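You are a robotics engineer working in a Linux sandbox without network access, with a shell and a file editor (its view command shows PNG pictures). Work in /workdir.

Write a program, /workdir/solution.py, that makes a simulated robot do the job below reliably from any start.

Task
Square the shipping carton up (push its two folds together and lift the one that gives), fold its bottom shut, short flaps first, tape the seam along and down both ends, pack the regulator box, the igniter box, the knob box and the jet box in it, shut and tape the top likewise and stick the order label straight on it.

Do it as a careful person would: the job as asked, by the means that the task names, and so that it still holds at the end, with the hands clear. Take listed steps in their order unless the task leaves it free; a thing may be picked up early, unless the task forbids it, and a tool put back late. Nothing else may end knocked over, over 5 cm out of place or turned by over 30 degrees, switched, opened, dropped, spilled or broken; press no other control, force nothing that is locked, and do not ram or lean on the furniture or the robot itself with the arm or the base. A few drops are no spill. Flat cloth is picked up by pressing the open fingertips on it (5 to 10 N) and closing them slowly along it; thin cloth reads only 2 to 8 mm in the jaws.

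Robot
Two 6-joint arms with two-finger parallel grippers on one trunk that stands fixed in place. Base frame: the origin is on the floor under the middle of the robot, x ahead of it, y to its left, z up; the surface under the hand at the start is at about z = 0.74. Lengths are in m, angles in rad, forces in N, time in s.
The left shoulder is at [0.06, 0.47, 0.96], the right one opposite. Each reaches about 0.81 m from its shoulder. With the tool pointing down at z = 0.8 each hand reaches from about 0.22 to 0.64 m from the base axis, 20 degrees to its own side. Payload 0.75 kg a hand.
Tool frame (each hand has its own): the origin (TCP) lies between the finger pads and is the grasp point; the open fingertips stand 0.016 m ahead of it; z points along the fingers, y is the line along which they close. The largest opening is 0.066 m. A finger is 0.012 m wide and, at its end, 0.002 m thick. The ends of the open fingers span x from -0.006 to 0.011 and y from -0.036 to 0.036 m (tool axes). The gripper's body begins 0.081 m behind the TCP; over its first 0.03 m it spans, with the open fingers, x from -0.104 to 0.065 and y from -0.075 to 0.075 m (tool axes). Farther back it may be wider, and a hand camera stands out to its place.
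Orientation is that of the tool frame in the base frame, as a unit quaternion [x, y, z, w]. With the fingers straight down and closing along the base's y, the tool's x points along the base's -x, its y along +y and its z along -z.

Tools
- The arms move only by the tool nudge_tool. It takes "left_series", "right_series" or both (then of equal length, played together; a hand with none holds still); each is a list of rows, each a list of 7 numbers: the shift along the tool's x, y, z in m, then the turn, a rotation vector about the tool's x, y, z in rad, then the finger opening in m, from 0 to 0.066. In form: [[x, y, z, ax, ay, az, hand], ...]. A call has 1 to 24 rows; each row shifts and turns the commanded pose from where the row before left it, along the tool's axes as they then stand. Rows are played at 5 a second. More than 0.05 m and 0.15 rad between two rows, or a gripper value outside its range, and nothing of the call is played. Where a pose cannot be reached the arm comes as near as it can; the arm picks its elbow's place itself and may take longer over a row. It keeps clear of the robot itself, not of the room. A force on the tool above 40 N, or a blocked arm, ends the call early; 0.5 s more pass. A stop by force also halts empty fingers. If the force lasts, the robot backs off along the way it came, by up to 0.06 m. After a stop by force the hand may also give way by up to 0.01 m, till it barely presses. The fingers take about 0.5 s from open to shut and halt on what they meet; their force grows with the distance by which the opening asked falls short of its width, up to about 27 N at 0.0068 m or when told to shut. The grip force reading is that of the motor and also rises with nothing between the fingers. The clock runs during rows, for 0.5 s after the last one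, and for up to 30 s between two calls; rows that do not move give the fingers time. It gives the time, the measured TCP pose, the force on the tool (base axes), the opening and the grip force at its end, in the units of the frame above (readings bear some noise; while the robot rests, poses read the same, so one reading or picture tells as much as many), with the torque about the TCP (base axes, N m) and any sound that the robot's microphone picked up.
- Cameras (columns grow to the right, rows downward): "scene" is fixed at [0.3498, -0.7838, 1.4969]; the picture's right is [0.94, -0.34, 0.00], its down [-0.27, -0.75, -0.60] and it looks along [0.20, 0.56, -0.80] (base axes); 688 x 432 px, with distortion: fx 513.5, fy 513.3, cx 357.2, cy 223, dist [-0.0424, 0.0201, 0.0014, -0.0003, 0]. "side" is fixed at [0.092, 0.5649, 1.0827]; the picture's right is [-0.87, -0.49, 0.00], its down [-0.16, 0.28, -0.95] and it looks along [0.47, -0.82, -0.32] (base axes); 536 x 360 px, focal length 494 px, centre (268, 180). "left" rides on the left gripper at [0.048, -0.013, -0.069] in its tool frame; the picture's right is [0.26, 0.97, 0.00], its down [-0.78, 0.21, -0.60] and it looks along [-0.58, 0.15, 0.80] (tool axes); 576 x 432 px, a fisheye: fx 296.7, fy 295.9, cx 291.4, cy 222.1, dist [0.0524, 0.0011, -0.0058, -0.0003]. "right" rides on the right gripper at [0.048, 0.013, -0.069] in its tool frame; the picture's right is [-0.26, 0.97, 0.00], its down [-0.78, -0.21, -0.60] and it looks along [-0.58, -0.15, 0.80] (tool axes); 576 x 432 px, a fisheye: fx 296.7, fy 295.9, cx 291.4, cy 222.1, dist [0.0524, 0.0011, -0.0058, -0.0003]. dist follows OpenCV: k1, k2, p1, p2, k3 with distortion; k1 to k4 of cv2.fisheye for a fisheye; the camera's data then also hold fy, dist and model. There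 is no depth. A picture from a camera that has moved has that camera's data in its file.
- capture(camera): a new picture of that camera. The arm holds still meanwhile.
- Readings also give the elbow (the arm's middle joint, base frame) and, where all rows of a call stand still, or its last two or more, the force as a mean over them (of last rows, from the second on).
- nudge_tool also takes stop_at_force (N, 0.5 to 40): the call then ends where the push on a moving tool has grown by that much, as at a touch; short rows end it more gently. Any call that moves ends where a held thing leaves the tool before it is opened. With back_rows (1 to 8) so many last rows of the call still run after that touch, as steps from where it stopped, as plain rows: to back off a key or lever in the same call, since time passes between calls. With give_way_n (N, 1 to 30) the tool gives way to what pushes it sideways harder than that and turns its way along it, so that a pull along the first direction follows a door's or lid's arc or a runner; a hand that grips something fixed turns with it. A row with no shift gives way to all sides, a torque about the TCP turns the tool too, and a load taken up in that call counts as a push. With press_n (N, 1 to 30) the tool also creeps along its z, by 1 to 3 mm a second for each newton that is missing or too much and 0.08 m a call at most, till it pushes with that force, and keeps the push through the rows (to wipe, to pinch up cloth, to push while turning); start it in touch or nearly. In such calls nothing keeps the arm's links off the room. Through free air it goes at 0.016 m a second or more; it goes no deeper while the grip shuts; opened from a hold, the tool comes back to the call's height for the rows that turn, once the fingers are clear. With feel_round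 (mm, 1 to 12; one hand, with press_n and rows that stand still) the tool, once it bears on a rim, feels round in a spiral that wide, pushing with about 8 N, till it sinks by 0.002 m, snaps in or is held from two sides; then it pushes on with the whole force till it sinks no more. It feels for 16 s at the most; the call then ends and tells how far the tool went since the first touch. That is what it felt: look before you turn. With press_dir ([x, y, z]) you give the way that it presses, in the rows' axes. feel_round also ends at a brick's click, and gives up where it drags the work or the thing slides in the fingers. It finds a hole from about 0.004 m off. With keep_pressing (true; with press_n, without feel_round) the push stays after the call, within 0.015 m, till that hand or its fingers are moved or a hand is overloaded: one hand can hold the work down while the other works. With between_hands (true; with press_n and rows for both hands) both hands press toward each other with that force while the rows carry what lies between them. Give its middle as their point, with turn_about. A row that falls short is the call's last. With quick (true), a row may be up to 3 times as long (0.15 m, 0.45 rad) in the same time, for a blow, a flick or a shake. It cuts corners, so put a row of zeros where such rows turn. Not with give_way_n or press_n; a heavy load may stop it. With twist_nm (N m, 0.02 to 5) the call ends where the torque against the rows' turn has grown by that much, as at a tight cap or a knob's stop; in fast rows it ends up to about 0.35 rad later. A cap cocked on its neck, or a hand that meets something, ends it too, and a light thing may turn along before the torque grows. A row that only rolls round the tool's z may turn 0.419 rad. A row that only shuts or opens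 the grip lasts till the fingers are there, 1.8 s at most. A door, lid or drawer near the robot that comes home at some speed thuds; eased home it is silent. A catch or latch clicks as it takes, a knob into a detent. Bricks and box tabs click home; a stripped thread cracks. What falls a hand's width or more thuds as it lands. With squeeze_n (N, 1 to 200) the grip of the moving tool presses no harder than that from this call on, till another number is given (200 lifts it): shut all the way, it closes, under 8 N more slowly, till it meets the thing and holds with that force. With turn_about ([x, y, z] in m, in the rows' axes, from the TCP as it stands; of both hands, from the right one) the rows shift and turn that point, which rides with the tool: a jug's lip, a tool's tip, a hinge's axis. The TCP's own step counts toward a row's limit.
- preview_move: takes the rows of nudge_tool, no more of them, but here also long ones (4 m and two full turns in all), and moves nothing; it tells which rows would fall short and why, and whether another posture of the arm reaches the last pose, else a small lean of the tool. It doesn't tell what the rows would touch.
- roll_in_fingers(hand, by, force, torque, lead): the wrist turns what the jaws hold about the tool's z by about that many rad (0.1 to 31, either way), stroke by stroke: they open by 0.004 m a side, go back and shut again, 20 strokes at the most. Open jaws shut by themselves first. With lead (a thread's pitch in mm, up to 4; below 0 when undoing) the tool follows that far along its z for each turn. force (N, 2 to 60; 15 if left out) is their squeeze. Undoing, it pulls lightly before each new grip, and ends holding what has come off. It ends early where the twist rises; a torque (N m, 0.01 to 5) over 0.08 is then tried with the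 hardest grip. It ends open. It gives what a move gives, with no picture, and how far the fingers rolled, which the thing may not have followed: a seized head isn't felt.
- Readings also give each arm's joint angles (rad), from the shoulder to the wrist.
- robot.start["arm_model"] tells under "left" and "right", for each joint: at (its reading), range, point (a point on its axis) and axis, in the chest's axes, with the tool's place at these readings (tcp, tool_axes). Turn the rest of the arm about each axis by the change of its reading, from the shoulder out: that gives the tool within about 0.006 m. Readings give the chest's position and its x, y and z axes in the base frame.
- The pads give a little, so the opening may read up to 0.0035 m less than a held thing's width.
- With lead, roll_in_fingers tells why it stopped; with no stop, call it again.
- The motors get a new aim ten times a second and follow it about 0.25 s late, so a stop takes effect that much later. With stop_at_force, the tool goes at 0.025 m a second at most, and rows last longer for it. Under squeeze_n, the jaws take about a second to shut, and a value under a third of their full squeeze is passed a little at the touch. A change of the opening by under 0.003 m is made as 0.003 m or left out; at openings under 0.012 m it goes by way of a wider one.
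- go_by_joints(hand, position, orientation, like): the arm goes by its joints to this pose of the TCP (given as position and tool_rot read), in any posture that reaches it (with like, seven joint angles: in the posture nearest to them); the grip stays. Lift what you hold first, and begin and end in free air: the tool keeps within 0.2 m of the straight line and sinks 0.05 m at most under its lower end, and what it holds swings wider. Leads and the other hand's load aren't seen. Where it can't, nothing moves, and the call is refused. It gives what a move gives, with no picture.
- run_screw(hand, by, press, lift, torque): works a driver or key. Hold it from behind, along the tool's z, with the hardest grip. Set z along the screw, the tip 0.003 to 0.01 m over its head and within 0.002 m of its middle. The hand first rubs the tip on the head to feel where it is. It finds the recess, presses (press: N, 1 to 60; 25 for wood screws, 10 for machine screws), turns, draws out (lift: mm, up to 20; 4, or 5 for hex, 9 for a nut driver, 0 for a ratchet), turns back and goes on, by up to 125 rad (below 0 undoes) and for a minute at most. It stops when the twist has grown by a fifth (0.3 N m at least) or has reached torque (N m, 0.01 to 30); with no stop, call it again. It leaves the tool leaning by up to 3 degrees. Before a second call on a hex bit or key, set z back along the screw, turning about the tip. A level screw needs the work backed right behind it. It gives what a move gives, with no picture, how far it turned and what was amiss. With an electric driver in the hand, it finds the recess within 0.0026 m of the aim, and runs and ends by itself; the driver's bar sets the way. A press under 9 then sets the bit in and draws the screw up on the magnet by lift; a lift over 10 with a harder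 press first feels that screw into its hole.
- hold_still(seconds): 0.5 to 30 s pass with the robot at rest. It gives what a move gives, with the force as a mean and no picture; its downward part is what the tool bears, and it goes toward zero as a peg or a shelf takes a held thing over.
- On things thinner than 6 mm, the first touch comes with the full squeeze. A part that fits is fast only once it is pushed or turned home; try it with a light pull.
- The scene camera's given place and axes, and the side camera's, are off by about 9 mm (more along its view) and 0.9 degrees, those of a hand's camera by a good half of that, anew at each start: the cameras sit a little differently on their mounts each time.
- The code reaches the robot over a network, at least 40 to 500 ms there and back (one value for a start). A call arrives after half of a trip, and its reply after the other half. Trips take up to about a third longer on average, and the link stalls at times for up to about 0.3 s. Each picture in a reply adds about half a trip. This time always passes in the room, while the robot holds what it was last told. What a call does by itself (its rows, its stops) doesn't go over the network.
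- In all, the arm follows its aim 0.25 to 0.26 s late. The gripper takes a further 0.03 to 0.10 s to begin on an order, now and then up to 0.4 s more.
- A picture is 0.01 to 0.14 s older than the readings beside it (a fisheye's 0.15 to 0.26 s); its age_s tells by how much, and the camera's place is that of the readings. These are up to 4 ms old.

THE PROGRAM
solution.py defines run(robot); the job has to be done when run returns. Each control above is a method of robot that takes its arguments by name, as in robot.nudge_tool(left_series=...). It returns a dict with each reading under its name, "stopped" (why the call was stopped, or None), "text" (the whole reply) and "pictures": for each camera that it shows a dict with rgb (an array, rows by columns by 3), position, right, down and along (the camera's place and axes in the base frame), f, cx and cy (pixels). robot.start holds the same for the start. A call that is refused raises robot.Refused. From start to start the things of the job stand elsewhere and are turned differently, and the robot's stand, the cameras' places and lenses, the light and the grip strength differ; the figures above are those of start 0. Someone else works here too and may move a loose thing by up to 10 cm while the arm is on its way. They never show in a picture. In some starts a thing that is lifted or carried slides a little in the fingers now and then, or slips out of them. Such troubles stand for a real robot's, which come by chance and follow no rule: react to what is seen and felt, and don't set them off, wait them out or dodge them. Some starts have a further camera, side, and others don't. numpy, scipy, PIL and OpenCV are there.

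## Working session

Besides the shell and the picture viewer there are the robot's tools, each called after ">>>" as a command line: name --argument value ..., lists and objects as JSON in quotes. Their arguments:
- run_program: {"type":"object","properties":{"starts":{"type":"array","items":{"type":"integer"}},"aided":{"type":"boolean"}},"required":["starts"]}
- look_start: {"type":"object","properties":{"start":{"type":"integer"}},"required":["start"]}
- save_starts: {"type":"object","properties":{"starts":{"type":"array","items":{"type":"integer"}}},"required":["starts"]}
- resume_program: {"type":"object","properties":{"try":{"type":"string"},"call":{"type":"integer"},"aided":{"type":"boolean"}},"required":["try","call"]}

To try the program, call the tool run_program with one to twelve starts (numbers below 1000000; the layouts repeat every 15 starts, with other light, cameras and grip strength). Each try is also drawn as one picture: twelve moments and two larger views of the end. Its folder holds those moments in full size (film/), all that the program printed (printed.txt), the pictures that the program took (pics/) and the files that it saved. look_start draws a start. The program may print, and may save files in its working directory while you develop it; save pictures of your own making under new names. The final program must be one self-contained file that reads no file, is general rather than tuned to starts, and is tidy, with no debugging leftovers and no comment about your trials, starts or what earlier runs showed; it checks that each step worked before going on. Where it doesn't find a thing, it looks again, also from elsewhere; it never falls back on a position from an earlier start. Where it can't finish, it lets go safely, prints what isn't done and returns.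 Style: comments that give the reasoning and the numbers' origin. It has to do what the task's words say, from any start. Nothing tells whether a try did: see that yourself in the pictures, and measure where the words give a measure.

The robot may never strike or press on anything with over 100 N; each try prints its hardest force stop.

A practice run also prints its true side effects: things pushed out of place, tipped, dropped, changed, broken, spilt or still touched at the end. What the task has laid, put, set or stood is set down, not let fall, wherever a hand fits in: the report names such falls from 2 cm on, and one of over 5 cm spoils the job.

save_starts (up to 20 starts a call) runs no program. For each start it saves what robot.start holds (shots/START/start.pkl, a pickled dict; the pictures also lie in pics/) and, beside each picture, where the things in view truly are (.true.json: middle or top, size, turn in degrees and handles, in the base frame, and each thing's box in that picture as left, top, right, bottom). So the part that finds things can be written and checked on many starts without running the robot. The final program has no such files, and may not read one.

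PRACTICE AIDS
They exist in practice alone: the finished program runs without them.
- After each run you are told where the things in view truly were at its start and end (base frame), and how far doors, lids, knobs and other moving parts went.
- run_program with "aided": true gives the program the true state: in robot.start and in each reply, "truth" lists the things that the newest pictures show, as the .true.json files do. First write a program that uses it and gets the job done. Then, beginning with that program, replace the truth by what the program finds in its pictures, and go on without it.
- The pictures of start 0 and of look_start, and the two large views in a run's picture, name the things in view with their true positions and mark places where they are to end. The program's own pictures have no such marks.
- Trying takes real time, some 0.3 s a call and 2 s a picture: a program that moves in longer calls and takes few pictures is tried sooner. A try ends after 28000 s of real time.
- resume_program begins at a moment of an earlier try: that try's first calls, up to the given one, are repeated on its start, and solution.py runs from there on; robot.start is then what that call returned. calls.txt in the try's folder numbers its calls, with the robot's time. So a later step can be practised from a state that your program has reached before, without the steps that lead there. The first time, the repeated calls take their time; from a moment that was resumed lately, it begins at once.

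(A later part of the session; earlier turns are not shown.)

```bash
cd /workdir; cat src/e_survey.py src/f_erect.py
```

```text
# ------------------------------------------------------- finding the things

# Places of the camera, what it looks at and the hand's roll. They cover the table and
# differ much in the wrist's three angles, whose offsets could not be told apart otherwise.
VIEWS = {"right": [((0.36, -0.30, 1.18), (0.46, -0.24), -70), ((0.44, -0.50, 1.15), (0.53, -0.55), 0),
                   ((0.50, -0.60, 1.06), (0.47, -0.40), -110), ((0.28, -0.55, 1.04), (0.50, -0.42), 40),
                   ((0.48, -0.34, 1.10), (0.45, -0.26), 110), ((0.36, -0.10, 1.08), (0.45, -0.25), 160),
                   ((0.38, -0.12, 1.08), (0.45, 0.04), 0)],
         "left": [((0.36, 0.20, 1.16), (0.47, 0.13), 40), ((0.50, 0.34, 1.06), (0.46, 0.12), 100),
                  ((0.28, 0.32, 1.04), (0.47, 0.13), -30), ((0.48, 0.20, 1.10), (0.45, 0.10), -110),
                  ((0.34, 0.04, 1.08), (0.45, 0.12), -160), ((0.35, 0.04, 1.10), (0.45, -0.16), 20),
                  ((0.48, 0.12, 1.05), (0.45, -0.10), 70)]}
BOX_ZONE = (0.24, 0.72, -0.2, 0.45)


def wanted():
    """The things of the job, each with the zone to search and how far its heading may differ."""
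    return [(flat_carton(), (0.25, 0.8, -0.6, 0.1), 40),
            *[(Box(name), BOX_ZONE, 90) for name in BOXES],
            (Thing("label", "paper", label_shape, [0, 0, 0], LABEL_Z, bulk=FEEDER), (0.42, 0.78, -0.08, 0.42), 40),
            (Thing("tape gun", "red", lambda: GUN_RED, [0, 0, 15], TABLE + GUN_HALF, bulk=GUN_BULK), (0.3, 0.8, -0.85, -0.3), 60)]


def convincing(fit):
    """Labels on the boxes and shadows spoil up to a third of a true outline."""
    return fit[0] > 0.6 and fit[1] > 25


def survey(rig):
    """Look over the table with both hands, find the things and calibrate the arms on them."""
    shots, missing = [], wanted()
    rig.rest(rig.left)
    for shift in (np.zeros(3), np.array([0.04, 0.06, 0.04]), np.array([0, -0.08, 0.04])):
        for arm in (rig.right, rig.left):
            for eye, target, roll in VIEWS[arm.side]:
                shot, known = rig.view(arm, eye + shift, level(target + shift[:2], TABLE), roll), list(rig.things.values())
                if known and align(shot, known):
                    shots.append(shot)
                    calibrate(shots, known, 0.01)
                for entry in list(missing):
                    if convincing(find([shot], *entry)):
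                        rig.things[entry[0].name] = entry[0]
                        missing.remove(entry)
                if rig.things and not known:
                    shots.append(shot)
            rig.rest(arm)
        if not rig.things:
            continue
        for slack in (0.01, 0.003, 0.001):
            calibrate(shots, list(rig.things.values()), slack)
        for shot in shots:
            shot.slack[:] = 0
        tally = calibrate(shots, list(rig.things.values()), 0)
        log("survey", [np.degrees(a.offset).round(1) for a in rig.arms], (tally[..., 0].sum(1) / np.maximum(tally[..., 1].sum(1), 1)).round(1), tally.sum(0).tolist())  #D
        # What fits badly in most shots was mistaken, or has been moved meanwhile.
        for thing, (fits, shown) in zip(list(rig.things.values()), tally.sum(0)):
            if fits < 0.5 * shown:
                missing += [entry for entry in wanted() if entry[0].name == rig.things.pop(thing.name, thing).name]
        for entry in list(missing):
            if convincing(find(shots[-14:], *entry)):
                rig.things[entry[0].name] = entry[0]
                missing.remove(entry)
        if not missing:
            rig.front, rig.edge = table_edges(shots)
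            log('edges', rig.front, rig.edge)  #D
            return
    raise Trouble("not found: " + ", ".join(entry[0].name for entry in missing))


def table_edges(shots):
    """Where the table's colour ends toward the robot and toward the neighbouring bench."""
    def end(points):
        seen = sum(sample(shot.lit, shot.pixels(points)) for shot in shots)
        table = sum(sample(shot.colour("table"), shot.pixels(points)) for shot in shots)
        return points[0, np.cumsum(np.percentile(table / (seen + 0.1), 80, axis=0) - 0.4).argmax()]
    return (end(grid(np.arange(0.34, 0.18, -0.004), np.arange(-0.5, 0.22, 0.01), TABLE).swapaxes(0, 1))[0],
            end(grid(np.arange(0.32, 0.7, 0.01), np.arange(0.2, 0.55, 0.004), TABLE))[1])


def locate(shots, thing):
    """Bring a thing's pose up to date. It may have been moved by 10 cm. False if it is not seen."""
    start = thing.pose.copy()
    best = refine(shots, thing, (12, 8, 4, 3)), thing.pose.copy()
    if best[0][0] < 0.8:
        thing.pose = start.copy()
        x, y = start[:2] + thing.faces().mean((0, 1))[:2] - thing.centre[:2]
        fit = find(shots, thing, (x - 0.14, x + 0.14, y - 0.14, y + 0.14), 90 if isinstance(thing, Box) else 40)
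        best = max(best, (fit, thing.pose), key=lambda b: b[0][0] * b[0][1])
    thing.pose = best[1] if convincing(best[0]) else start
    log("   locate", thing.name, np.round(best[0], 2), thing.pose, "moved", (thing.pose - start)[:3] * [1000, 1000, 1])  #D
    return convincing(best[0])


def sight(rig, arm, thing):
    """Look at a thing from above, and from other sides if it is not seen from there."""
    middle, shots = thing.faces().mean((0, 1)), []
    for back, aside, height, roll in ((0.07, 0, 0.3, 0), (0.05, 0.1, 0.36, 90), (0.1, -0.12, 0.34, -90), (0, 0, 0.4, 170)):
        toward = unit(level(SHOULDER[arm.side] - middle))
        shots.append(rig.view(arm, middle + toward * back + left_of(toward) * aside + Z * height, middle, roll))
        if locate(shots[-1:], thing) or len(shots) > 1 and locate(shots, thing):
            return shots[-1]
    raise Trouble(f"the {thing.name} is not to be seen")


def examine(rig, carton, angles=None):
    """Look at the opened carton from both sides and bring its pose up to date. 'angles' are guesses of its walls' angle."""
    middle = carton.faces().mean((0, 1))
    shots = [rig.view(arm, middle + [-0.1, 0.24 * arm.sign, 0.27], middle) for arm in rig.arms]
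    start = carton.pose.copy()
    for angle in angles or start[3:4]:
        carton.pose = start.copy()
        carton.pose[3] = angle
        if locate(shots, carton):
            rig.state("truth")  #D
            return shots
    raise Trouble("the carton is not as it should be")


# ------------------------------------------------------ erecting the carton
# The joints give by about 1 mm for each newton, so a hand presses by aiming beyond what it touches.

PIVOT = np.array([0.405, -0.12, 0])   # where the carton is stood up and turned: clear of the feeder
COURSE = 142                          # the seam's heading at which both arms reach all round


def stop_pose(place, lean, tilt, gap):
    """The left hand as a stop behind the left fold. Its lower fingertip stands on the table,
    the upper one keeps the fold from riding up. 'lean' brings the wrist toward the robot."""
    u = heading(place[2])
    R = frame((left_of(u) * sin(lean) - Z * cos(lean)) * cos(tilt) + u * sin(tilt), -u)
    return tipped(level(place, TABLE - 0.003) - u * (HALF_LONG + 0.004) - left_of(u) * 0.02, R, gap + 0.002, -u)


def lifter_pose(place, angle, squeeze):
    """The right fingertips against the right fold, which swings up about the end of the lower wall."""
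    u = heading(place[2])
    fold = level(place, TABLE - 0.004) + u * HALF_LONG + (u * cos(angle) + Z * sin(angle)) * 2 * HALF_SHORT
    return tipped(fold - u * squeeze - left_of(u) * 0.02, frame(-Z * cos(5) - u * sin(5), -u))


def raising_ways(place, angle):
    """Ways to take the lying tube by its upper near flap and swing it onto its far end, as options for choose()."""
    u = heading(place[2])
    v, w, origin = left_of(u), u * cos(angle) + Z * sin(angle), level(place, TABLE + 0.002)
    middle, grip = origin + w * 0.084, origin + w * 0.168 - v * 0.118
    corners = np.array([origin + v * 0.136, origin - v * 0.136, origin + v * 0.136 + w * 0.168]) - middle
    for pitch, yaw in product((22, 32), (25, 35, 15, 45, 55)):
        R, poses = frame(v * cos(yaw) - u * sin(yaw), Z, u), []
        for tip in range(0, 91, 10):
            M = turn(-u, tip)
            centre = level(middle + (PIVOT - middle) * tip / 90, TABLE - (corners @ M[2]).min() + 0.03 * sin(2 * tip))
            poses.append((centre + M @ (grip - middle) + Z * 0.002 * cos(2 * tip), turn(-u, max(pitch, tip)) @ R))
        poses = [offset(poses[0], Z * 0.08, 0.05), offset(poses[0], back=0.05)] + poses
        # With its wrist much nearer to the shoulder, the arm would meet itself.
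        if np.linalg.norm(offset(poses[1], back=HAND)[0] - SHOULDER["right"]) > 0.15:
            yield pitch / 50 + abs(yaw - 25) / 100, poses, poses


def squaring_lean(rig, place):
    """The left hand's lean for squaring the carton at a place, or None if the hands cannot work there."""
    others = np.concatenate([ROOM[1:], rig.things["label"].solid(), rig.things["tape gun"].solid()])
    rim = np.pad(flat_carton(place).rim()[..., ::4, :].reshape(-1, 3), ((0, 0), (0, 1)))
    lift = [lifter_pose(place, 2, -0.015)] + [lifter_pose(place, a, 0) for a in (30, 60, 90, 118)]
    for lean in (0, -12, 12):
        stop = [stop_pose(place, lean, 30, OPEN), stop_pose(place, lean, 52, 0)]
        balls = np.vstack([hand_balls(stop[0], OPEN), hand_balls(stop[1], 0), hand_balls(lift[0], 0), rim])
        if (place[0] > rig.front + 0.06 and clearance(balls, others) > 0.008
                and rig.left.reaches(through([offset(stop[0], Z * 0.06)] + stop, 0.05, 0.15)) and rig.right.postures(lift)
                and any(rig.right.postures(through(way, 0.05, 0.2)) for _, way, _ in raising_ways(place, 45))):
            return lean
    return None


def squaring_place(rig):
    """Where the carton lies, if it can be squared there; else the nearest place that leaves room for a miss."""
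    now = rig.things["carton"].pose
    places = np.array(list(product(np.arange(0.37, 0.5, 0.015), np.arange(-0.25, 0, 0.015), (now[2], -72, -78, -84, -90))))
    misses = np.vstack([np.zeros(3), np.diag([0.012, 0.012, 3]), -np.diag([0.012, 0.012, 3])])
    if squaring_lean(rig, now) is not None:
        return now
    for place in sorted(places, key=lambda p: np.linalg.norm((p - now) * [1, 1, 0.003])):
        if all(squaring_lean(rig, place + miss) is not None for miss in misses):
            return place
    raise Trouble("there is no room to square the carton")


def sliding_ways(place, goal, spot):
    """Ways to press the open fingertips on a spot of the flat carton and take it to a goal."""
    M = turn(Z, goal[2] - place[2])
    point, target = (level(pose, TABLE - 0.004) + turn(Z, pose[2]) @ spot for pose in (place, goal))
    target += (target - point) * 0.005 / max(np.linalg.norm(target - point), 0.005)   # Friction holds the hand back.
    for lean, course in product((0, 15, 30, 45), range(0, 360, 30)):
        start = tipped(point, frame(heading(course) * sin(lean) - Z * cos(lean), heading(course + 90)))
        end = tipped(target, M @ start[1])
        poses = [offset(start, Z * 0.05), start, end, offset(end, Z * 0.05)]
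        yield lean / 30, poses, poses


def slide(rig, carton, goal):
    """Slide the flat carton toward a goal. Turning it takes both hands, so where the left one
    cannot yet reach, the right one only brings it nearer."""
    place, (left, right) = carton.pose, rig.arms
    ways = {arm: [way for way in sliding_ways(place, goal, spot) if arm.reaches(through(way[1], 0.05))]
            for arm, spot in ((left, (-0.075, -0.085, 0)), (right, (0.2, 0, 0)))}
    if not all(ways.values()):
        goal = np.append((level(goal) + (heading(goal[2]) - heading(place[2])) * HALF_SHORT)[:2], place[2])
        ways = {right: sliding_ways(place, goal, (HALF_SHORT, 0, 0))}
    ways = {arm: rig.approach(arm, options, OPEN) for arm, options in ways.items()}
    for leg, step in ((1, 0.008), (2, 0.005), (3, 0.008)):
        rig.go({arm: way[leg] for arm, way in ways.items()}, step, touching=ways)
    carton.pose = goal.copy()


def square_up(rig):
    """Push the folds together and lift the right one, which gives, well past the square: card springs back."""
    left, right = rig.arms
    carton = rig.things["carton"]
    for _ in range(4):
        sight(rig, right, carton)
        lean = squaring_lean(rig, carton.pose)
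        log("squaring at", carton.pose, lean)  #D
        if lean is not None:
            break
        slide(rig, carton, squaring_place(rig))
    else:
        raise Trouble("the carton cannot be slid within reach")
    place, u = carton.pose, carton.axes[:, 0]
    starts = {left: offset(stop_pose(place, lean, 30, OPEN), -u * 0.016), right: lifter_pose(place, 2, -0.015)}
    for arm, gap in ((left, OPEN), (right, 0)):
        rig.approach(arm, [(0, [offset(starts[arm], Z * 0.06), starts[arm]], None)], gap)
    rig.go({arm: offset(pose, Z * 0.014) for arm, pose in starts.items()}, exact=True)
    rig.go(starts, 0.004, touching=rig.arms)
    rig.go({left: stop_pose(place, lean, 30, OPEN), right: lifter_pose(place, 2, 0)}, 0.004, touching=rig.arms)
    rig.go({right: lifter_pose(place, 2, 0.026)}, 0.004, touching=[right])
    # The arc starts from where the fold has really come to. The fingers lift it by friction,
    # with 22 N at first; once it has begun to give, a light push does.
    slack = u * ((right.pose[0] - lifter_pose(place, 2, 0)[0]) @ u)
    log("slack", slack @ u)  #D

    def swing(angles, squeeze):
        rig.follow({right: [offset(lifter_pose(place, a, squeeze(a)), slack) for a in angles]}, [right])
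        rig.state(angles[-1])  #D

    swing(range(3, 25), lambda a: np.interp(a, (8, 24), (0.028, 0.012)))
    for gap, tilt in zip(np.linspace(0.055, 0, 6), np.linspace(33, 52, 6)):   # The stop makes way for the rising wall.
        left.grip = gap
        rig.go({left: stop_pose(place, lean, tilt, gap)}, 0.003, touching=[left])
    swing(range(26, 119, 2), lambda a: 0.008)
    rig.call("hold_still", seconds=3)
    swing(range(116, 40, -3), lambda a: -0.004)
    rig.shift({right: u * 0.04 + Z * 0.08, left: Z * 0.1 - u * 0.08})
    rig.things["carton"] = Thing("carton", "card", lying, [*place, 48], detail=20)


def stand_up(rig):
    """Stand the tube on its far end. Its bottom flaps, which lay toward the robot, then point up."""
    arm, carton = rig.right, rig.things["carton"]
    examine(rig, carton, (48, 38, 58, 28, 68))
    poses = rig.approach(arm, raising_ways(carton.pose, carton.pose[3]), 0.05)
    rig.go({arm: poses[1]}, exact=True)
    rig.go({arm: poses[2]}, 0.01, exact=True)
    rig.jaws({arm: 0.015})
    arm.grip, arm.load = 0, []
    rig.follow({arm: through(poses[2:], 0.012, 0.05)}, [arm])
    rig.state()  #D
    rig.release(arm, 0.03)
    rig.go({arm: offset(arm.aim, back=0.07)})
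    rig.things["carton"] = Carton(False, PIVOT, carton.pose[2] + 180, 80)
    examine(rig, rig.things["carton"], (80, 70, 90, 60))


def station(rig):
    """Where the carton is worked on: as far to the left as the feeder allows, for the sake of the
    left arm's reach, and with the seam's near end over the table, since the tape gun presses there."""
    x = max(0.39, rig.front + 0.105)
    for y in np.arange(-0.035 + (x - 0.39) / 2, -0.1, -0.004):
        rim = Carton(False, (x, y), COURSE).rim().reshape(-1, 3)
        if clearance(np.pad(rim, ((0, 0), (0, 1))), rig.things["label"].solid()) > 0.012:
            break
    return np.array([x, y, 0])


def carry(rig):
    """Take the carton by its near long flap, turn it and set it down at the station."""
    arm, carton, goal, options = rig.right, rig.things["carton"], station(rig), []
    for lean, side in product((0, 15, 30, 45), (1, -1)):
        grip = carton.at(0, -0.087, 0.059), frame(carton.t * sin(lean) - Z * cos(lean), carton.v * side)
        poses = [offset(grip, Z * 0.02, 0.06), grip]
        for centre, course, up in ((carton.pose, carton.pose[2], 0.015), (PIVOT, COURSE, 0.015),
                                   (goal, COURSE, 0.015), (goal, COURSE, -0.002)):
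            M = turn(Z, course - carton.pose[2])
            poses.append((level(centre, up) + M @ (grip[0] - level(carton.pose)), M @ grip[1]))
        options.append((lean / 100, poses, poses))
    poses = rig.approach(arm, options, 0.05)
    rig.go({arm: poses[1]}, 0.01, exact=True)
    rig.grasp(arm, "carton", 0.001, 0.006)
    rig.follow({arm: through(poses[1:-1], 0.01, 0.06)})
    rig.go({arm: poses[-1]}, 0.005, touching=[arm])
    rig.release(arm, 0.04)
    rig.go({arm: offset(arm.aim, Z * 0.02, 0.06)})
    carton.pose[:3] = *goal[:2], COURSE
    examine(rig, carton, (carton.pose[3], 80, 70))


def turn_over(rig):
    """Clamp two opposite upright edges in the open jaws and roll the carton over about that diagonal."""
    carton = rig.things["carton"]
    corner, inward = carton.t * 0.124 + carton.v * 0.089, -unit(carton.t + carton.v)
    start, middle, end = level(carton.pose, 0.835), np.array([0.41, -0.06, 0.965]), level(PIVOT, 0.832)
    swing = 138 - carton.pose[2]   # At this heading both wrists can roll a half turn.
    # Middle of the grip, swing, roll, the hands' pitch and how far they stand off; they press 11 mm beyond the edges.
    keys = [(start + Z * 0.1, 0, 0, 25, 0.06), (start, 0, 0, 25, 0.03), (start, 0, 0, 25, -0.011),
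            (start + Z * 0.02, 0, 0, 25, -0.011), (middle, swing, 0, 0, -0.011), (middle, swing, 90, 0, -0.011),
            (middle, swing, 180, 0, -0.011), (end + Z * 0.04, swing, 180, -25, -0.011), (end, swing, 180, -25, -0.011),
            (end, swing, 180, -25, 0.03), (end + Z * 0.09, swing, 180, -25, 0.07)]
    counts = 5, 8, 5, 10, 15, 15, 12, 8, 4, 4

    def pose(arm, centre, swing, roll, pitch, off):
        M, n = turn(Z, swing) @ turn(unit(corner), -roll), inward * arm.sign
        R = M @ frame(n * cos(pitch) - Z * sin(pitch), left_of(n), -Z)
        # A square edge sinks half the opening deep between the fingers.
        return tipped(centre + M @ (corner * arm.sign + n * (OPEN / 2 - off)), R)

    legs = {arm: [[pose(arm, *[x + (y - x) * s for x, y in zip(a, b)]) for s in np.linspace(0, 1, count + 1)]
                  for a, b, count in zip(keys, keys[1:], counts)] for arm in rig.arms}
    for arm in rig.arms:
        rig.approach(arm, [(0, sum(legs[arm], []), None)], OPEN)
    rig.go({arm: legs[arm][0][-1] for arm in rig.arms}, exact=True)
    for i in range(1, len(counts)):
        rig.follow({arm: legs[arm][i][1:] for arm in rig.arms}, rig.arms if i < 9 else ())
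        rig.state(i)  #D
    rig.things["carton"] = Carton(True, end, bearing(turn(unit(corner), 180) @ carton.t) + swing)
    examine(rig, rig.things["carton"])
```

```bash
cd /workdir; cat src/g_flaps.py src/h_tape.py
```

```text
# ------------------------------------------------------------ folding flaps
# A flap bent to an angle comes back to about 0.7 of it less 19 degrees. The empty carton slides
# at a touch, so opposite flaps are always folded together, the left hand taking those at +t and +v.

def short_flap_pose(carton, arm, angle, radius, roll, across=0.0):
    """The hand with its outer fingertip behind its short flap, 'radius' from the hinge."""
    out = carton.t * arm.sign
    point = carton.at(0.119 * arm.sign, across * arm.sign, -0.005) + (Z * cos(angle) - out * sin(angle)) * radius
    return arm.eased(tipped(point, frame(-out * sin(roll) - Z * cos(roll), out, carton.v), arm.grip, out))


def long_flap_axes(carton, arm, roll, lean):
    """The hands lean apart along the seam, and by 'roll' away from it."""
    out, side = carton.v * arm.sign, carton.t * arm.sign
    return frame(-out * sin(roll) - (Z * cos(lean) + side * sin(lean)) * cos(roll), out, -side)


def long_flap_pose(carton, arm, angle, radius, roll=10, lean=35, stagger=1):
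    """The hand with its outer fingertip behind its long flap. Staggered along the seam, the hands can pass each other."""
    out = carton.v * arm.sign
    point = carton.at(stagger * (0.03 * arm.sign - 0.018), 0.087 * arm.sign, -0.002) + (Z * cos(angle) - out * sin(angle)) * radius
    return arm.eased(tipped(point, long_flap_axes(carton, arm, roll, lean), arm.grip, out))


def sweep(rig, arms, pose, first, last):
    """Lead hands through pose(arm, angle) from one angle to another."""
    angles = np.linspace(first, last, int(abs(last - first) / 4) + 2)
    rig.follow({arm: [pose(arm, angle) for angle in angles] for arm in arms}, arms)
    rig.state(last)  #D


def hover(rig, arms, pose, angles, gap):
    """Bring hands down to the first of their poses, in postures that reach them all."""
    for arm in arms:
        arm.grip = gap
        poses = [pose(arm, angle) for angle in angles]
        rig.approach(arm, [(0, [arm.eased(offset(poses[0], Z * 0.06))] + poses, None)], gap)
    rig.go({arm: pose(arm, angles[0]) for arm in arms}, exact=True)


def fold_short_flaps(rig):
    """Fold both short flaps in. Going down between the long flaps they square the tube;
    where it is askew, they are pushed nearer to its sharp corners, which helps."""
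    carton = rig.things["carton"]
    last = {rig.left: 120, rig.right: 100 if carton.upright else 120}   # The goods lie under the right one.

    def pose(arm, angle):
        angle = min(angle, last[arm])
        return short_flap_pose(carton, arm, angle, np.interp(angle, (90, 120), (0.066, 0.04)),
                               np.interp(angle, (80, 125), (30, 15)), (carton.pose[3] - 90) * 0.001)

    hover(rig, rig.arms, pose, range(-12, 121, 11), 0.04)
    sweep(rig, rig.arms, pose, -10, 50)
    sweep(rig, rig.arms, pose, 50, 120)
    sweep(rig, rig.arms, pose, 120, 45)
    rig.go({arm: arm.eased(offset(arm.aim, Z * 0.05)) for arm in rig.arms})
    carton.pose[[3, 5, 7]] = 90, 0.7 * last[rig.left] - 19, 0.7 * last[rig.right] - 19


def crease_short_flaps(rig, arms):
    """Pinch short flaps back against the inside of their walls. They then stay down by themselves."""
    carton = rig.things["carton"]

    def pose(arm, depth):
        out = carton.t * arm.sign
        point = carton.at(0.132 * arm.sign, -0.015, -0.005 - depth)
        return arm.eased(tipped(point, frame(-out * sin(5) - Z * cos(5), out, carton.v), arm.grip, out))

    hover(rig, arms, pose, (-0.045, 0.035), 0.064)
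    for gap, depth in ((0.064, 0.035), (0.045, 0.035), (0.03, 0.035), (0.02, 0.035), (0.014, 0.035), (0.064, 0.035), (0.064, -0.09)):
        for arm in arms:
            arm.grip = gap
        rig.go({arm: pose(arm, depth) for arm in arms}, 0.002 if gap < 0.064 else 0.006, arms)
        rig.state(gap)  #D
    carton.pose[[6 - arm.sign for arm in arms]] = 87


def splay_long_flaps(rig):
    """Bend the long flaps outward, to make room for the hand that packs. Pushes in one line do not turn the carton."""
    carton = rig.things["carton"]

    def pose(arm, angle):
        return long_flap_pose(carton, arm, angle, 0.062, 0, 25, 0)

    hover(rig, rig.arms, pose, range(14, -60, -12), 0)
    sweep(rig, rig.arms, pose, 14, -58)
    sweep(rig, rig.arms, pose, -58, -5)
    rig.shift({arm: Z * 0.08 for arm in rig.arms})
    carton.pose[[4, 6]] = -22


def fold_long_flaps(rig):
    """Fold the long flaps over the short ones, and leave the left hand holding both down."""
    carton, (left, right) = rig.things["carton"], rig.arms

    def pose(arm, angle):
        return long_flap_pose(carton, arm, angle, np.interp(angle, (40, 90), (0.066, 0.053)))

    def holding_down(arm, up):
        return arm.eased(tipped(carton.at(-0.072, -0.045, up), long_flap_axes(carton, arm, 0, 45)))

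    if carton.upright:
        # The right short flap cannot be creased over the goods. So the right hand holds it down on them until
        # the first long flap lies on it. Either hand's push keeps the carton from sliding under the other's.
        hover(rig, [right], holding_down, (0.06, -0.04), 0)
        rig.go({right: holding_down(right, -0.04)}, 0.006, [right])
        rig.state()  #D
        for arm in rig.arms:
            hover(rig, [arm], pose, range(-36, 99, 11), 0)
            sweep(rig, [arm], pose, -32, 98)
            if arm is left:
                rig.go({right: offset(right.aim, Z * 0.06, 0.06)}, 0.01)
                carton.pose[[4, 7]] = 90
    else:
        hover(rig, rig.arms, pose, range(-12, 99, 11), 0.04)
        sweep(rig, rig.arms, pose, -8, 40)
        sweep(rig, rig.arms, pose, 40, 98)
    for left.grip, roll in ((0.02, 10), (0.04, 10), (OPEN, 10), (OPEN, 0))[2 * (not carton.upright):]:
        rig.go({left: long_flap_pose(carton, left, 98, 0.053, roll)}, 0.004, [left])
    rig.go({right: offset(right.aim, Z * 0.03, 0.08)})
    rig.go({left: tipped(carton.at(0.012, 0.004, -0.016), long_flap_axes(carton, left, 0, 35))}, 0.008, [left])
    rig.state()  #D
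    carton.pose[4:] = 90
# ------------------------------------------------------------------- taping

SWING_SPOT = np.array([0.43, -0.52, 0])   # where the hand turns the gun round, clear of the carton


def gun_grip(carton):
    """The right hand on the gun's handle, close to the head, in the gun's axes. Its slant keeps it off the roll,
    and keeps the wrist from coming straight in the middle of the seam; that takes more on the lower, upright carton."""
    slant = 36 if carton.upright else 28
    return np.array([-0.04, -0.016, -0.004]), frame([sin(slant), 0, -cos(slant)], -Y)


def roller_pose(carton, along, up, lean):
    """The hand's pose with the gun's roller at a place on the seam, the gun hanging head down and leaning forward."""
    a, b = -Z * cos(lean) - carton.t * sin(lean), Z * sin(lean) - carton.t * cos(lean)
    G = np.column_stack([a, b, np.cross(a, b)])
    point, axes = gun_grip(carton)
    return carton.at(along, 0, up) + G @ (point - ROLLER), G @ axes


def gun_way(gun, carton):
    """From the gun at rest to the gun hanging ready. It is stood on its head (193 mm from the grip) before
    it is lifted: held level, it would twist in the fingers."""
    point, axes = gun_grip(carton)

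    def raised(place, pitch, course, up):
        return level(place, TABLE + 0.193 * sin(pitch) + 0.025 * cos(pitch) + up), turn(Z, course) @ turn(Y, pitch) @ axes

    start, last = gun.centre + gun.axes @ point, carton.pose[2] + 90
    return ([raised(start + (SWING_SPOT - start) * s, 50 * s, gun.pose[2] + (30 - gun.pose[2]) * s, 0.008 * (s > 0))
             for s in np.linspace(0, 1, 11)],
            [raised(SWING_SPOT, np.interp(course, (110, last), (50, 90)), course, np.interp(course, (30, 50), (0.008, 0.06)))
             for course in np.linspace(30, last, 16)])


def fetch_gun(rig):
    arm, gun, carton = rig.right, rig.things["tape gun"], rig.things["carton"]
    sight(rig, arm, gun)
    lift, swing = gun_way(gun, carton)
    rig.approach(arm, [(0, [offset(lift[0], Z * 0.12)] + lift + swing + [roller_pose(carton, -0.17, -0.03, -30)], None)], 0.05)
    locate([rig.look(arm)], gun)
    lift, swing = gun_way(gun, carton)
    rig.go({arm: offset(lift[0], Z * 0.05)}, exact=True)
    rig.go({arm: lift[0]}, 0.01, exact=True)
    rig.grasp(arm, gun.name, 0.015, 0.036)
    rig.follow({arm: through(lift, 0.012, 0.06)}, [arm])
    rig.follow({arm: through(swing, 0.02, 0.1)})


def stow_gun(rig):
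    arm = rig.right
    lift, swing = gun_way(rig.things["tape gun"], rig.things["carton"])
    rig.shift({arm: Z * 0.12 - rig.things["carton"].v * 0.05})
    rig.go({arm: (level(swing[-1][0], arm.aim[0][2]), swing[-1][1])}, 0.03)
    rig.follow({arm: through([arm.aim] + swing[::-1], 0.02, 0.1)})
    rig.follow({arm: through(lift[::-1], 0.012, 0.06)}, [arm])
    rig.release(arm, 0.05)
    rig.go({arm: offset(arm.aim, Z * 0.08, 0.05)})


def run_tape(rig):
    """One stroke: up the far end wall, along the seam and down the near end wall, where the blade cuts.
    The left hand holds the flaps until the tape does, and then keeps the carton from sliding."""
    carton, (left, right) = rig.things["carton"], rig.arms

    def roll(*keys, step=0.006):
        rig.follow({right: through([right.aim] + [roller_pose(carton, *key) for key in keys], step, 0.05)}, [right])
        rig.state(keys[-1])  #D

    def steady(across, up):
        away = carton.t * cos(63) + carton.v * sin(63)
        return tipped(carton.at(0, across, up), frame(-Z - away, left_of(away), Z))

    rig.go({right: roller_pose(carton, -0.19, -0.03, -30)})
    rig.go({right: roller_pose(carton, -0.16, -0.052, -30)}, exact=True)
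    rig.shift({left: -Z * 0.012}, touching=[left])
    # The roller (12 mm in radius) is aimed 32 mm into the end walls and about 20 mm into the top.
    roll((-0.145, -0.047, -24), (-0.104, -0.043, -24))
    roll((-0.104, -0.008, -24))
    roll((-0.108, 0.01, -22), (-0.112, 0.03, -14))
    roll((-0.11, -0.006, -8))
    roll((-0.05, -0.007, 3))
    rig.shift({left: Z * 0.065})
    left.grip = 0
    rig.go({left: steady(0.062, 0.02)}, exact=True)
    rig.go({left: steady(0.062, -0.026)}, 0.006, [left])
    roll((0.02, -0.009, 15), (0.11, -0.014, 48))
    rig.go({left: steady(0.012, -0.028)}, 0.01, [left])
    roll((0.134, -0.012, 50), (0.141, -0.01, 52))
    roll((0.112, -0.006, 52), step=0.003)
    roll((0.112, -0.04, 52))
    roll((0.14, -0.046, 45), (0.15, -0.046, 20), (0.16, -0.046, 8))
    roll((0.24, -0.046, 8))
    rig.shift({left: Z * 0.1 + carton.v * 0.05})


def tape_seam(rig):
    locate([rig.view(rig.right, rig.things["carton"].at(-0.24, -0.1, 0.24), rig.things["carton"].centre)], rig.things["carton"])
    fetch_gun(rig)
    rig.save("gun")  #D
    run_tape(rig)
    rig.rest(rig.left)
    stow_gun(rig)
    examine(rig, rig.things["carton"])
```

```bash
cd /workdir; cat src/i_boxes.py src/j_label.py src/y_run.py; cat dev/gs.py dev/lg dev/build
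```

```text
# ---------------------------------------------------------------- the boxes

# Two stacks on the seam's line, clear of the left short flap's swing (which comes within 0.04 of the middle).
# For each box: its place along the seam, the box below, and whether it lies across the seam.
PACKING = {"regulator box": (-0.065, None, 0), "igniter box": (-0.066, "regulator box", 0),
           "knob box": (0.014, None, 0), "jet box": (0.008, "knob box", 1)}


def box_grip(box, quarter, tilt, slide=0.0):
    """A grip on a box's upper 20 mm, as a tool pose in the box's own axes. The hand leans by 'tilt' toward its bulky side."""
    a = heading(90 * quarter)
    point = Z * max(box.size[2] - 0.02, 0.01) + a * slide
    return tipped(point, frame(-Z * cos(tilt) - a * sin(tilt), left_of(a), a))


def box_grips(box):
    """All grips that the jaws are wide enough for, the plainest first."""
    grips = [(abs(tilt) / 60 + abs(slide) * 20, box_grip(box, quarter, tilt, slide))
             for quarter, tilt, slide in product(range(4), (0, 15, -15, 30, -30, 45, -45), (0, 0.022, -0.022))
             if box.size[1 - quarter % 2] < 0.06 and abs(slide) < box.size[quarter % 2] / 2 - 0.015]
    return [grip for _, grip in sorted(grips, key=lambda g: g[0])]


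def holding(grip, pose, z=TABLE):
    """The hand's pose while it holds a box at a pose."""
    return level(pose, z) + turn(Z, pose[2]) @ grip[0], turn(Z, pose[2]) @ grip[1]


def way_to(grip, pose):
    """The hand's way down to a box on the table. It runs along the fingers, and so also under the label."""
    end = holding(grip, pose)
    return [offset(end, Z * 0.015, 0.085), offset(end, Z * 0.015), end]


def usable(arm, way, faces, least=0.008):
    """Whether the open hand can follow a way, with its wrist bent forward, and keeps clear of some faces."""
    return arm.reaches(way) and min(clearance(hand_balls(pose, OPEN), faces) for pose in way) > least


def surroundings(rig, *skip):
    """Faces of all but the table top and the things to skip."""
    return rig.faces(*skip)[1:]


def packing_ways(rig, box, carton):
    """Grips for packing a box, each with the hand's way down into the carton, the roomiest first.
    The jaws shut across the seam, for the hand is narrow enough only that way."""
    along, below, across = PACKING[box.name]
    z = TABLE + 2 * CARD + (BOXES[below][1][2] if below else 0)
    found = []
    for half_turn, lean in product((0, 180), range(5, 41, 5)):
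        grip = box_grip(box, across, lean * cos(half_turn))
        end = holding(grip, [*carton.at(along)[:2], carton.pose[2] + half_turn - 90 * across], z)
        way = [offset(end, level(-0.35 * along * carton.t, 0.955 - z)), offset(end, Z * 0.03), end]
        if rig.left.reaches(way):
            room = min(clearance(hand_balls(pose, OPEN)[:len(BODY)], carton.faces()) for pose in through(way))
            found.append((room, grip, way))
    found.sort(key=lambda entry: -entry[0])
    return [(grip, way) for room, grip, way in found if room > min(0.01, found[0][0] - 0.001)]


def take_box(rig, arm, box, grip):
    """Pick a box up. The last look, from just above it, takes out what the arm's calibration leaves."""
    rig.approach(arm, [(0, way_to(grip, box.pose), None)], OPEN)
    planned = box.pose.copy()
    if not locate([rig.look(arm)], box) or np.linalg.norm(box.pose[:2] - planned[:2]) > 0.02:
        raise Trouble(f"the {box.name} is not where it was")
    box.pose[2] = planned[2] + wrap(box.pose[2] - planned[2], box.symmetry)
    way = way_to(grip, box.pose)
    rig.go({arm: offset(way[1], back=0.025)}, exact=True)
    rig.follow({arm: through([arm.aim] + way[1:], 0.008)})
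    width, ends = np.abs(grip[1][:, 1] @ box.size), (box.size[0] - box.size[1]) / 2
    rig.grasp(arm, box.name, width - 0.006, width + 0.004,
              [[*(grip[1].T @ ([x, 0, box.size[2] / 2] - grip[0])), 0.033] for x in (-ends, ends)])
    del rig.things[box.name]
    rig.follow({arm: through(way[::-1], 0.012)})


def put_box(rig, arm, box, way):
    """Set the held box down at the end of a way and withdraw along it."""
    rig.approach(arm, [(0, way, None)], 0)
    rig.go({arm: way[0]}, exact=True)
    rig.go({arm: way[1]}, 0.012, exact=True)
    rig.go({arm: offset(way[2], -Z * 0.002)}, 0.004, [arm])
    rig.state(box.name)  #D
    rig.release(arm, arm.gap + 0.016)
    rig.follow({arm: through(way[::-1], 0.012)})


def packable(rig, box, pose, ways, faces, least=0.005):
    """Of the packing ways, one whose grip the left hand can take on a box at a pose: that pose
    (a box looks alike from several sides), the grip and the way. None if there is none."""
    for (grip, way), spin in product(ways, range(0, 360, box.symmetry)):
        if usable(rig.left, way_to(grip, pose + [0, 0, spin]), faces, least):
            return pose + [0, 0, spin], grip, way
    return None


def new_place(rig, arm, box, near, good):
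    """A move (arm, box, grip, pose) to the free spot nearest to 'near' that is good(pose), or None."""
    faces = surroundings(rig, box)
    grips = [grip for grip in box_grips(box) if usable(arm, way_to(grip, box.pose), faces, 0.005)]
    spots = np.array(list(product(np.arange(rig.front + 0.03, 0.63, 0.015), np.arange(-0.03, rig.edge - 0.02, 0.015), range(0, 180, 30))))
    for pose in sorted(spots, key=lambda p: np.linalg.norm(p[:2] - near[:2])) if grips else ():
        foot = box.rim(pose)[0, :, ::3].reshape(-1, 3)
        if (foot[:, 0].min() > rig.front + 0.005 and foot[:, 1].max() < rig.edge - 0.005
                and clearance(np.pad(foot + Z * 0.01, ((0, 0), (0, 1))), faces) > 0.016 and good(pose)):
            for grip, spin in product(grips, range(0, 360, box.symmetry)):
                if usable(arm, way_to(grip, pose + [0, 0, spin]), faces):
                    return arm, box, grip, pose + [0, 0, spin]
    return None


def move_box(rig, arm, box, grip, pose):
    log("park", box.name, arm.side, box.pose, "->", pose)  #D
    rig.rest(rig.other(arm))
    take_box(rig, arm, box, grip)
    put_box(rig, arm, box, way_to(grip, pose))
    box.pose, rig.things[box.name] = pose, box
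    locate([rig.look(arm)], box)


def arrangement(rig, boxes, carton, keep_out):
    """Moves after which the boxes lie clear of some balls and can be packed in their order.
    Where the table is crowded, the nearest spots may lead to a dead end; then others are drawn by lot."""
    ways = {box: packing_ways(rig, box, carton) for box in boxes}
    start, lots = [box.pose for box in boxes], np.random.default_rng(0)

    def ready(box, pose, margin):
        if clearance(keep_out, box.faces(pose)) < margin:
            return False
        faces = np.concatenate([surroundings(rig, rig.things["carton"], *boxes[:boxes.index(box) + 1]), carton.faces()])
        return all(packable(rig, box, pose + [0, 0, miss * margin], ways[box], faces, 0.005 + margin) for miss in (0, -600, 600))

    def moves(waiting, near):
        for box in waiting:
            yield new_place(rig, rig.left, box, near(box), lambda pose: ready(box, pose, 0.005))
        for box in waiting:   # What the left hand cannot get at, the right one passes over.
            faces = surroundings(rig, box)
            if not any(usable(rig.left, way_to(grip, box.pose), faces, 0.005) for grip in box_grips(box)):
                yield new_place(rig, rig.right, box, box.pose, lambda pose: usable(rig.left, way_to(box_grip(box, 0, 15), pose), faces, 0.015))
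        for box in boxes:   # A box that is well placed may still be in another's way.
            if box not in waiting:
                yield new_place(rig, rig.left, box, near(box), lambda pose: np.linalg.norm((pose - box.pose)[:2]) > 0.06 and ready(box, pose, 0.005))

    for attempt in range(12):
        plan = []
        for _ in range(8):
            waiting = [box for box in (lots.permutation(boxes) if attempt else boxes) if not ready(box, box.pose, 0)]
            move = waiting and next(filter(None, moves(waiting, lambda box: box.pose[:2] + lots.normal(0, 0.1 * (attempt > 0), 2))), None)
            if not move:
                break
            plan.append(move)
            move[1].pose = move[3]
        for box, pose in zip(boxes, start):
            box.pose = pose
        log("arrangement", attempt, len(plan), len(waiting))  #D
        if not waiting:
            return plan
    raise Trouble("the boxes cannot be laid ready")


def make_room(rig):
    """Move the boxes that lie where the carton or the hands will go."""
    place = squaring_place(rig)
    lean = squaring_lean(rig, place)
    rims = [flat_carton(pose).rim()[..., ::2, :] for pose in np.linspace(rig.things["carton"].pose, place, 4)]
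    keep_out = np.vstack([[[*level(centre, TABLE + 0.02), 0.165] for centre in (PIVOT, station(rig))],
                          np.pad(np.reshape(rims, (-1, 3)), ((0, 0), (0, 1)), constant_values=0.015),
                          hand_balls(stop_pose(place, lean, 30, OPEN), OPEN) + [0, 0, 0, 0.012],
                          hand_balls(stop_pose(place, lean, 52, 0), 0) + [0, 0, 0, 0.012]])
    carton = Carton(True, station(rig), COURSE, 90, (-22, 0, -22, 0))
    for move in arrangement(rig, [rig.things[name] for name in BOXES], carton, keep_out):
        move_box(rig, *move)


def pack(rig):
    arm, carton = rig.left, rig.things["carton"]
    for name in PACKING:
        box = rig.things[name]
        boxes = [rig.things[name] for name in PACKING if name in rig.things]
        for move in arrangement(rig, boxes, carton, np.array([[0, 0, 0, 0.0]])):
            move_box(rig, *move)
        rig.rest(rig.right)
        how = packable(rig, box, box.pose, packing_ways(rig, box, carton), surroundings(rig, box), 0.002)
        if not how:
            raise Trouble(f"the {name} cannot be packed from where it lies")
        box.pose, grip, way = how
        take_box(rig, arm, box, grip)
        put_box(rig, arm, box, way)
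    examine(rig, carton)


# ---------------------------------------------------------------- the label

def label_pose(point, course, pitch, side):
    """The left fingertips at a point, one over the other, pointing along a heading and down by 'pitch'."""
    return tipped(point, frame(heading(course) * cos(pitch) - Z * sin(pitch), Z * side))


def stick_label(rig):
    """Pinch the end that sticks out of the feeder, and lay the label beside the seam, parallel to it."""
    carton, label, (left, right) = rig.things["carton"], rig.things["label"], rig.arms
    sight(rig, left, label)
    target, u = carton.at(0, 0.044), -carton.t

    def taking(slant, side):
        a = label.axes[:, 0]
        end = label_pose(label.centre - a * (LABEL_HALF[0] - 0.016) - Z * 0.002, label.pose[2] + slant, 15, side)
        return [offset(end, Z * 0.08, 0.06), offset(end, -Z * 0.007, 0.05), end, offset(end, Z * 0.03 - a * 0.03), offset(end, Z * 0.13 - a * 0.06)]

    def laying(slant, side):
        # The label droops by 30 degrees, so its far end lands first; the hand then draws it out flat.
        return [label_pose(target - u * back + Z * up, bearing(u) + slant, 22, side)
                for up, back in ((0.11, 0.026), (0.05, 0.026), (0.025, 0.036), (0.008, 0.04))]

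    def dab(along, across, up, axes=None):
        return tipped(target + u * along + carton.v * across + Z * up, pressing if axes is None else axes)

    options = []
    for slant, side in product((0, -15, 15, -30, -45, -60), (1, -1)):
        room = min(clearance(hand_balls(pose, 0.03)[:len(BODY)], rig.faces(label)) for pose in taking(slant, side))
        options.append((abs(slant) / 100 + 100 * max(0, 0.015 - room), taking(slant, side) + laying(slant, side), (slant, side)))
    rolls = {roll: frame(-Z + carton.v * 0.6 - u * 0.15, turn(Z, roll) @ u) for roll in (0, -30, 30, 180, 150, -150)}
    pressing = rig.approach(right, [(abs(sin(roll)), [dab(0.06, -0.05, 0.14, R), dab(0.04, 0.022, 0, R), dab(-0.05, 0.022, 0, R)], R)
                                    for roll, R in rolls.items()], 0)
    how = rig.approach(left, options, 0.03)
    log("label", how)  #D
    way = taking(*how)
    rig.go({left: way[1]}, exact=True)
    rig.go({left: way[2]}, 0.008, exact=True)
    rig.jaws({left: 0})
    rig.follow({left: through(way[2:], 0.006)})
    way = laying(*how)
    rig.go({left: way[0]}, exact=True)
    rig.go({left: way[1]}, 0.01, exact=True)
    rig.follow({left: through(way[1:], 0.005)}, [left])
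    rig.go({right: dab(0.04, 0, 0.03)}, exact=True)
    rig.go({right: dab(0.04, 0, -0.015)}, 0.005, [right])
    rig.jaws({left: 0.008})
    away = -heading(bearing(u) + how[0])
    rig.follow({left: through([left.aim] + [offset(left.aim, away * far + Z * up) for far, up in ((0.02, 0), (0.06, 0.01), (0.12, 0.08))], 0.005)})
    for along, across in product((0.04, 0, -0.042), (-0.022, 0.022)):
        rig.follow({right: through([right.aim, offset(right.aim, Z * 0.03), dab(along, across, 0.015), dab(along, across, -0.015)], 0.008)}, [right])
    rig.shift({right: Z * 0.1})
    rig.state()  #D
    rig.rest(*rig.arms)


# ------------------------------------------------------------------ the job

def shut_bottom(rig):
    fold_short_flaps(rig)
    crease_short_flaps(rig, rig.arms)
    examine(rig, rig.things["carton"])


def open_top(rig):
    splay_long_flaps(rig)
    examine(rig, rig.things["carton"])


def shut_top(rig):
    fold_short_flaps(rig)
    crease_short_flaps(rig, [rig.left])
    examine(rig, rig.things["carton"])


STEPS = [survey, make_room, square_up, stand_up, carry, shut_bottom, fold_long_flaps, tape_seam, turn_over, carry,
         open_top, pack, shut_top, fold_long_flaps, tape_seam, stick_label]


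def run(robot):
    rig = Rig(robot)
    first = rig.resume()  #D
    for i, step in enumerate(STEPS):
        if not first <= i <= LAST: continue  #D
        log("STEP", i, step.__name__)  #D
        try:
            step(rig)
        except Trouble as trouble:
            print(f"Not done from '{step.__name__}' on: {trouble}")
            log("TROUBLE", trouble)  #D
            return
        rig.save(i)  #D
RESUME, LAST = None, 99  #D
from scipy.optimize import least_squares  #D
def gshow(rig, tag=''):  #D
    T = rig.truth; g = rig.now.get('red tape gun')
    if not g or 'left wall' not in T: return log('   gun unseen', tag)
    GUN_GRIP = gun_grip(rig.things['carton']); R0 = rig.right.pose[1] @ GUN_GRIP[1].T; c = np.array(g['centre']); hv = np.array(g['handles'][0]) - c
    def res(w):
        M = rot(w) @ R0; return np.r_[(M @ [-0.0932, -0.0181, 0] - hv) * 1000, (np.degrees(np.arccos(M[2, 2])) - g['tilt']) * 2, (M[:, 1] - R0[:, 1]) * 30]
    M = rot(least_squares(res, np.zeros(3)).x) @ R0
    a, b = np.array(T['left wall']['centre']), np.array(T['right wall']['centre']); t = unit(level(a - b)); ca = rig.things['carton']
    t = t * np.sign(t @ ca.t); P = c + M @ ROLLER - level((a + b) / 2, ca.at()[2]); v = -left_of(t)
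    P2 = rig.right.pose[0] + R0 @ (ROLLER - GUN_GRIP[0]) - ca.at()
    log('   gun', tag, 'roller', (np.array([P @ t, P @ v, P[2]]) * 1000).round(), 'believed', (np.array([P2 @ ca.t, P2 @ ca.v, P2[2]]) * 1000).round(), 'lean', round(np.degrees(np.arctan2(-M[:, 0] @ t, -M[2, 0]))), 'twist', np.degrees(rotvec(R0.T @ M)).round(), 'F', rig.right.force.round())
_state = Rig.state
def state2(s, tag=''):
    _state(s, tag)
    if s.right.grip == 0 and s.right.gap > 0.012: gshow(s)
Rig.state = state2
#!/usr/bin/env python3
import sys,glob,re,os
d=os.environ.get('RUN') and glob.glob('/workdir/runs/'+os.environ['RUN']+'*')[0] or sorted(glob.glob('/workdir/runs/*'))[-1]
calls=[(int(l.split()[0]),float(l.split()[1]),l.split()[3]) for l in open(d+'/calls.txt') if re.match(r'\d+ [\d.]+ s',l)]
for l in open(d+'/log.txt'):
    m=re.match(r'SAVED (\S+) clock ([\d.]+)',l)
    if m: l=f"SAVED {m[1]} {os.path.basename(d)} call {min((c for c in calls if c[2]!='capture'),key=lambda c:abs(c[1]-float(m[2])))[0]}"
    l=re.sub(r' +',' ',l.rstrip()).replace('[ ','[').replace(' ]',']').replace('. ',' ').replace('.]',']').replace('-0 ','0 ').replace('-0]','0]')
    if re.search(sys.argv[1] if len(sys.argv)>1 else '.',l): print(l[:int(sys.argv[2]) if len(sys.argv)>2 else 200])
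#!/bin/bash
# build [extra files]: development build with debug lines
cd /workdir; cat src/[a-y]_*.py "$@" > solution.py; python3 -m py_compile solution.py
```

```bash
cd /workdir; ls runs | tail -12; ls runs/081_start13; cat runs/081_start13/printed.txt | cut -c1-600 | tail -20; RUN=081_start13 dev/lg | tail -25
```

```text
073_start3
074_start3
075_start3
076_start3
077_start3
078_start3
079_start3
080_start3
081_start0
081_start13
081_start3
081_start8
calls.txt
film
film.png
log.txt
pics
printed.txt
shot_001.pkl
shot_002.pkl
shot_003.pkl
shot_004.pkl
shot_005.pkl
shot_006.pkl
shot_007.pkl
shot_008.pkl
shot_009.pkl
shot_010.pkl
shot_011.pkl
shot_012.pkl
shot_013.pkl
shot_014.pkl
shot_015.pkl
shot_016.pkl
shot_017.pkl
shot_018.pkl
shot_019.pkl
shot_020.pkl
shot_021.pkl
shot_022.pkl
shot_023.pkl
shot_024.pkl
shot_025.pkl
shot_026.pkl
shot_027.pkl
shot_028.pkl
shot_029.pkl
shot_030.pkl
shot_031.pkl
shot_032.pkl
shot_033.pkl
shot_034.pkl
shot_035.pkl
shot_036.pkl
shot_037.pkl
shot_038.pkl
shot_039.pkl
shot_040.pkl
shot_041.pkl
solution.py
state_0.pkl
state_1.pkl
state_10.pkl
state_2.pkl
state_3.pkl
state_4.pkl
state_5.pkl
state_6.pkl
state_7.pkl
state_8.pkl
state_9.pkl
state_gun.pkl
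Not done from 'pack' on: stopped in row 8 (left hand): the held thing left the tool; the commanded pose is now the measured one
700 l [0.439 0.048 0.999] miss [-2 2 -1] [0 0 0] F [1 1 -4] g 0.0
700 r [0.343 -0.11 0.996] miss [1 1 -4] [0 0 0] F [0 0 -4] g 0.0
travel left [0.7 0 1.7 0.4 1.1 -0.4] [0 0 0] 0.033
702 l [0.328 0.149 1.025] miss [1 1 -2] [0 0 0] F [4 -5 1] g 65.4
shot 39 left [0.7 0.01 1.73 0.45 1.11 -0.44]
travel right [0.6 -0.1 1.9 0.4 1.2 -0.5] [0 0 0] 0.03
707 r [0.326 -0.214 1.027] miss [-2 0 1] [0 0 0] F [5 4 1] g 65.8
shot 40 right [0.55 -0.1 1.87 0.38 1.2 -0.51]
 locate carton [0.75 274] [0.388 -0.037 140.01 92.622 -25.392 1.478 -24.164 -0.201] moved [-3.458 -4.155 -1.306]
 >> truth [0.448, 0.025, 0.792] -41.0 90 bbf=90 btf=-25 ftf=-25 lbf=90 lw=88 rw=88
SAVED 10 081_start13 call 294
STEP 11 pack
arrangement 0 0 0
travel right [-0.1 -0.5 1.7 0 1.3 0] [0 0 0] 0.064
713 r [0.364 -0.494 1.198] miss [-2 -4 -3] [1 0 0] F [3 0 -3] g 65.8
travel left [1.1 0.2 2.1 -0.7 0.7 1.7] [0 0 0] 0.002
717 l [0.31 0.165 0.861] miss [0 -1 1] [0 0 0] F [1 -2 3] g 65.4
shot 41 left [1.09 0.2 2.13 -0.68 0.67 1.66]
 locate regulator box [0.95 52] [0.361 0.166 -0.444] moved [-0.065 -0.134 0.042]
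720 l [0.341 0.165 0.809] miss [1 -2 1] [0 0 0] F [-4 5 2] g 65.4
723 l [0.354 0.168 0.772] miss [2 2 1] [0 0 0] F [-3 4 2] g 65.4
jaws [('l', 54.6)]
727 l [0.328 0.167 0.827] miss [18 0 -34] [0 0 0] F [1 -1 0] g 0.0 stopped in row 8 (left hand): the held thing left the tool; the commanded pose is now the
stopped in row 8 (left hand): the held thing left the tool; the commanded pose is now the measured one [array([1.04, 0.3 , 2.12, -0.78, 0.58, 1.74])]
TROUBLE stopped in row 8 (left hand): the held thing left the tool; the commanded pose is now the measured one
```

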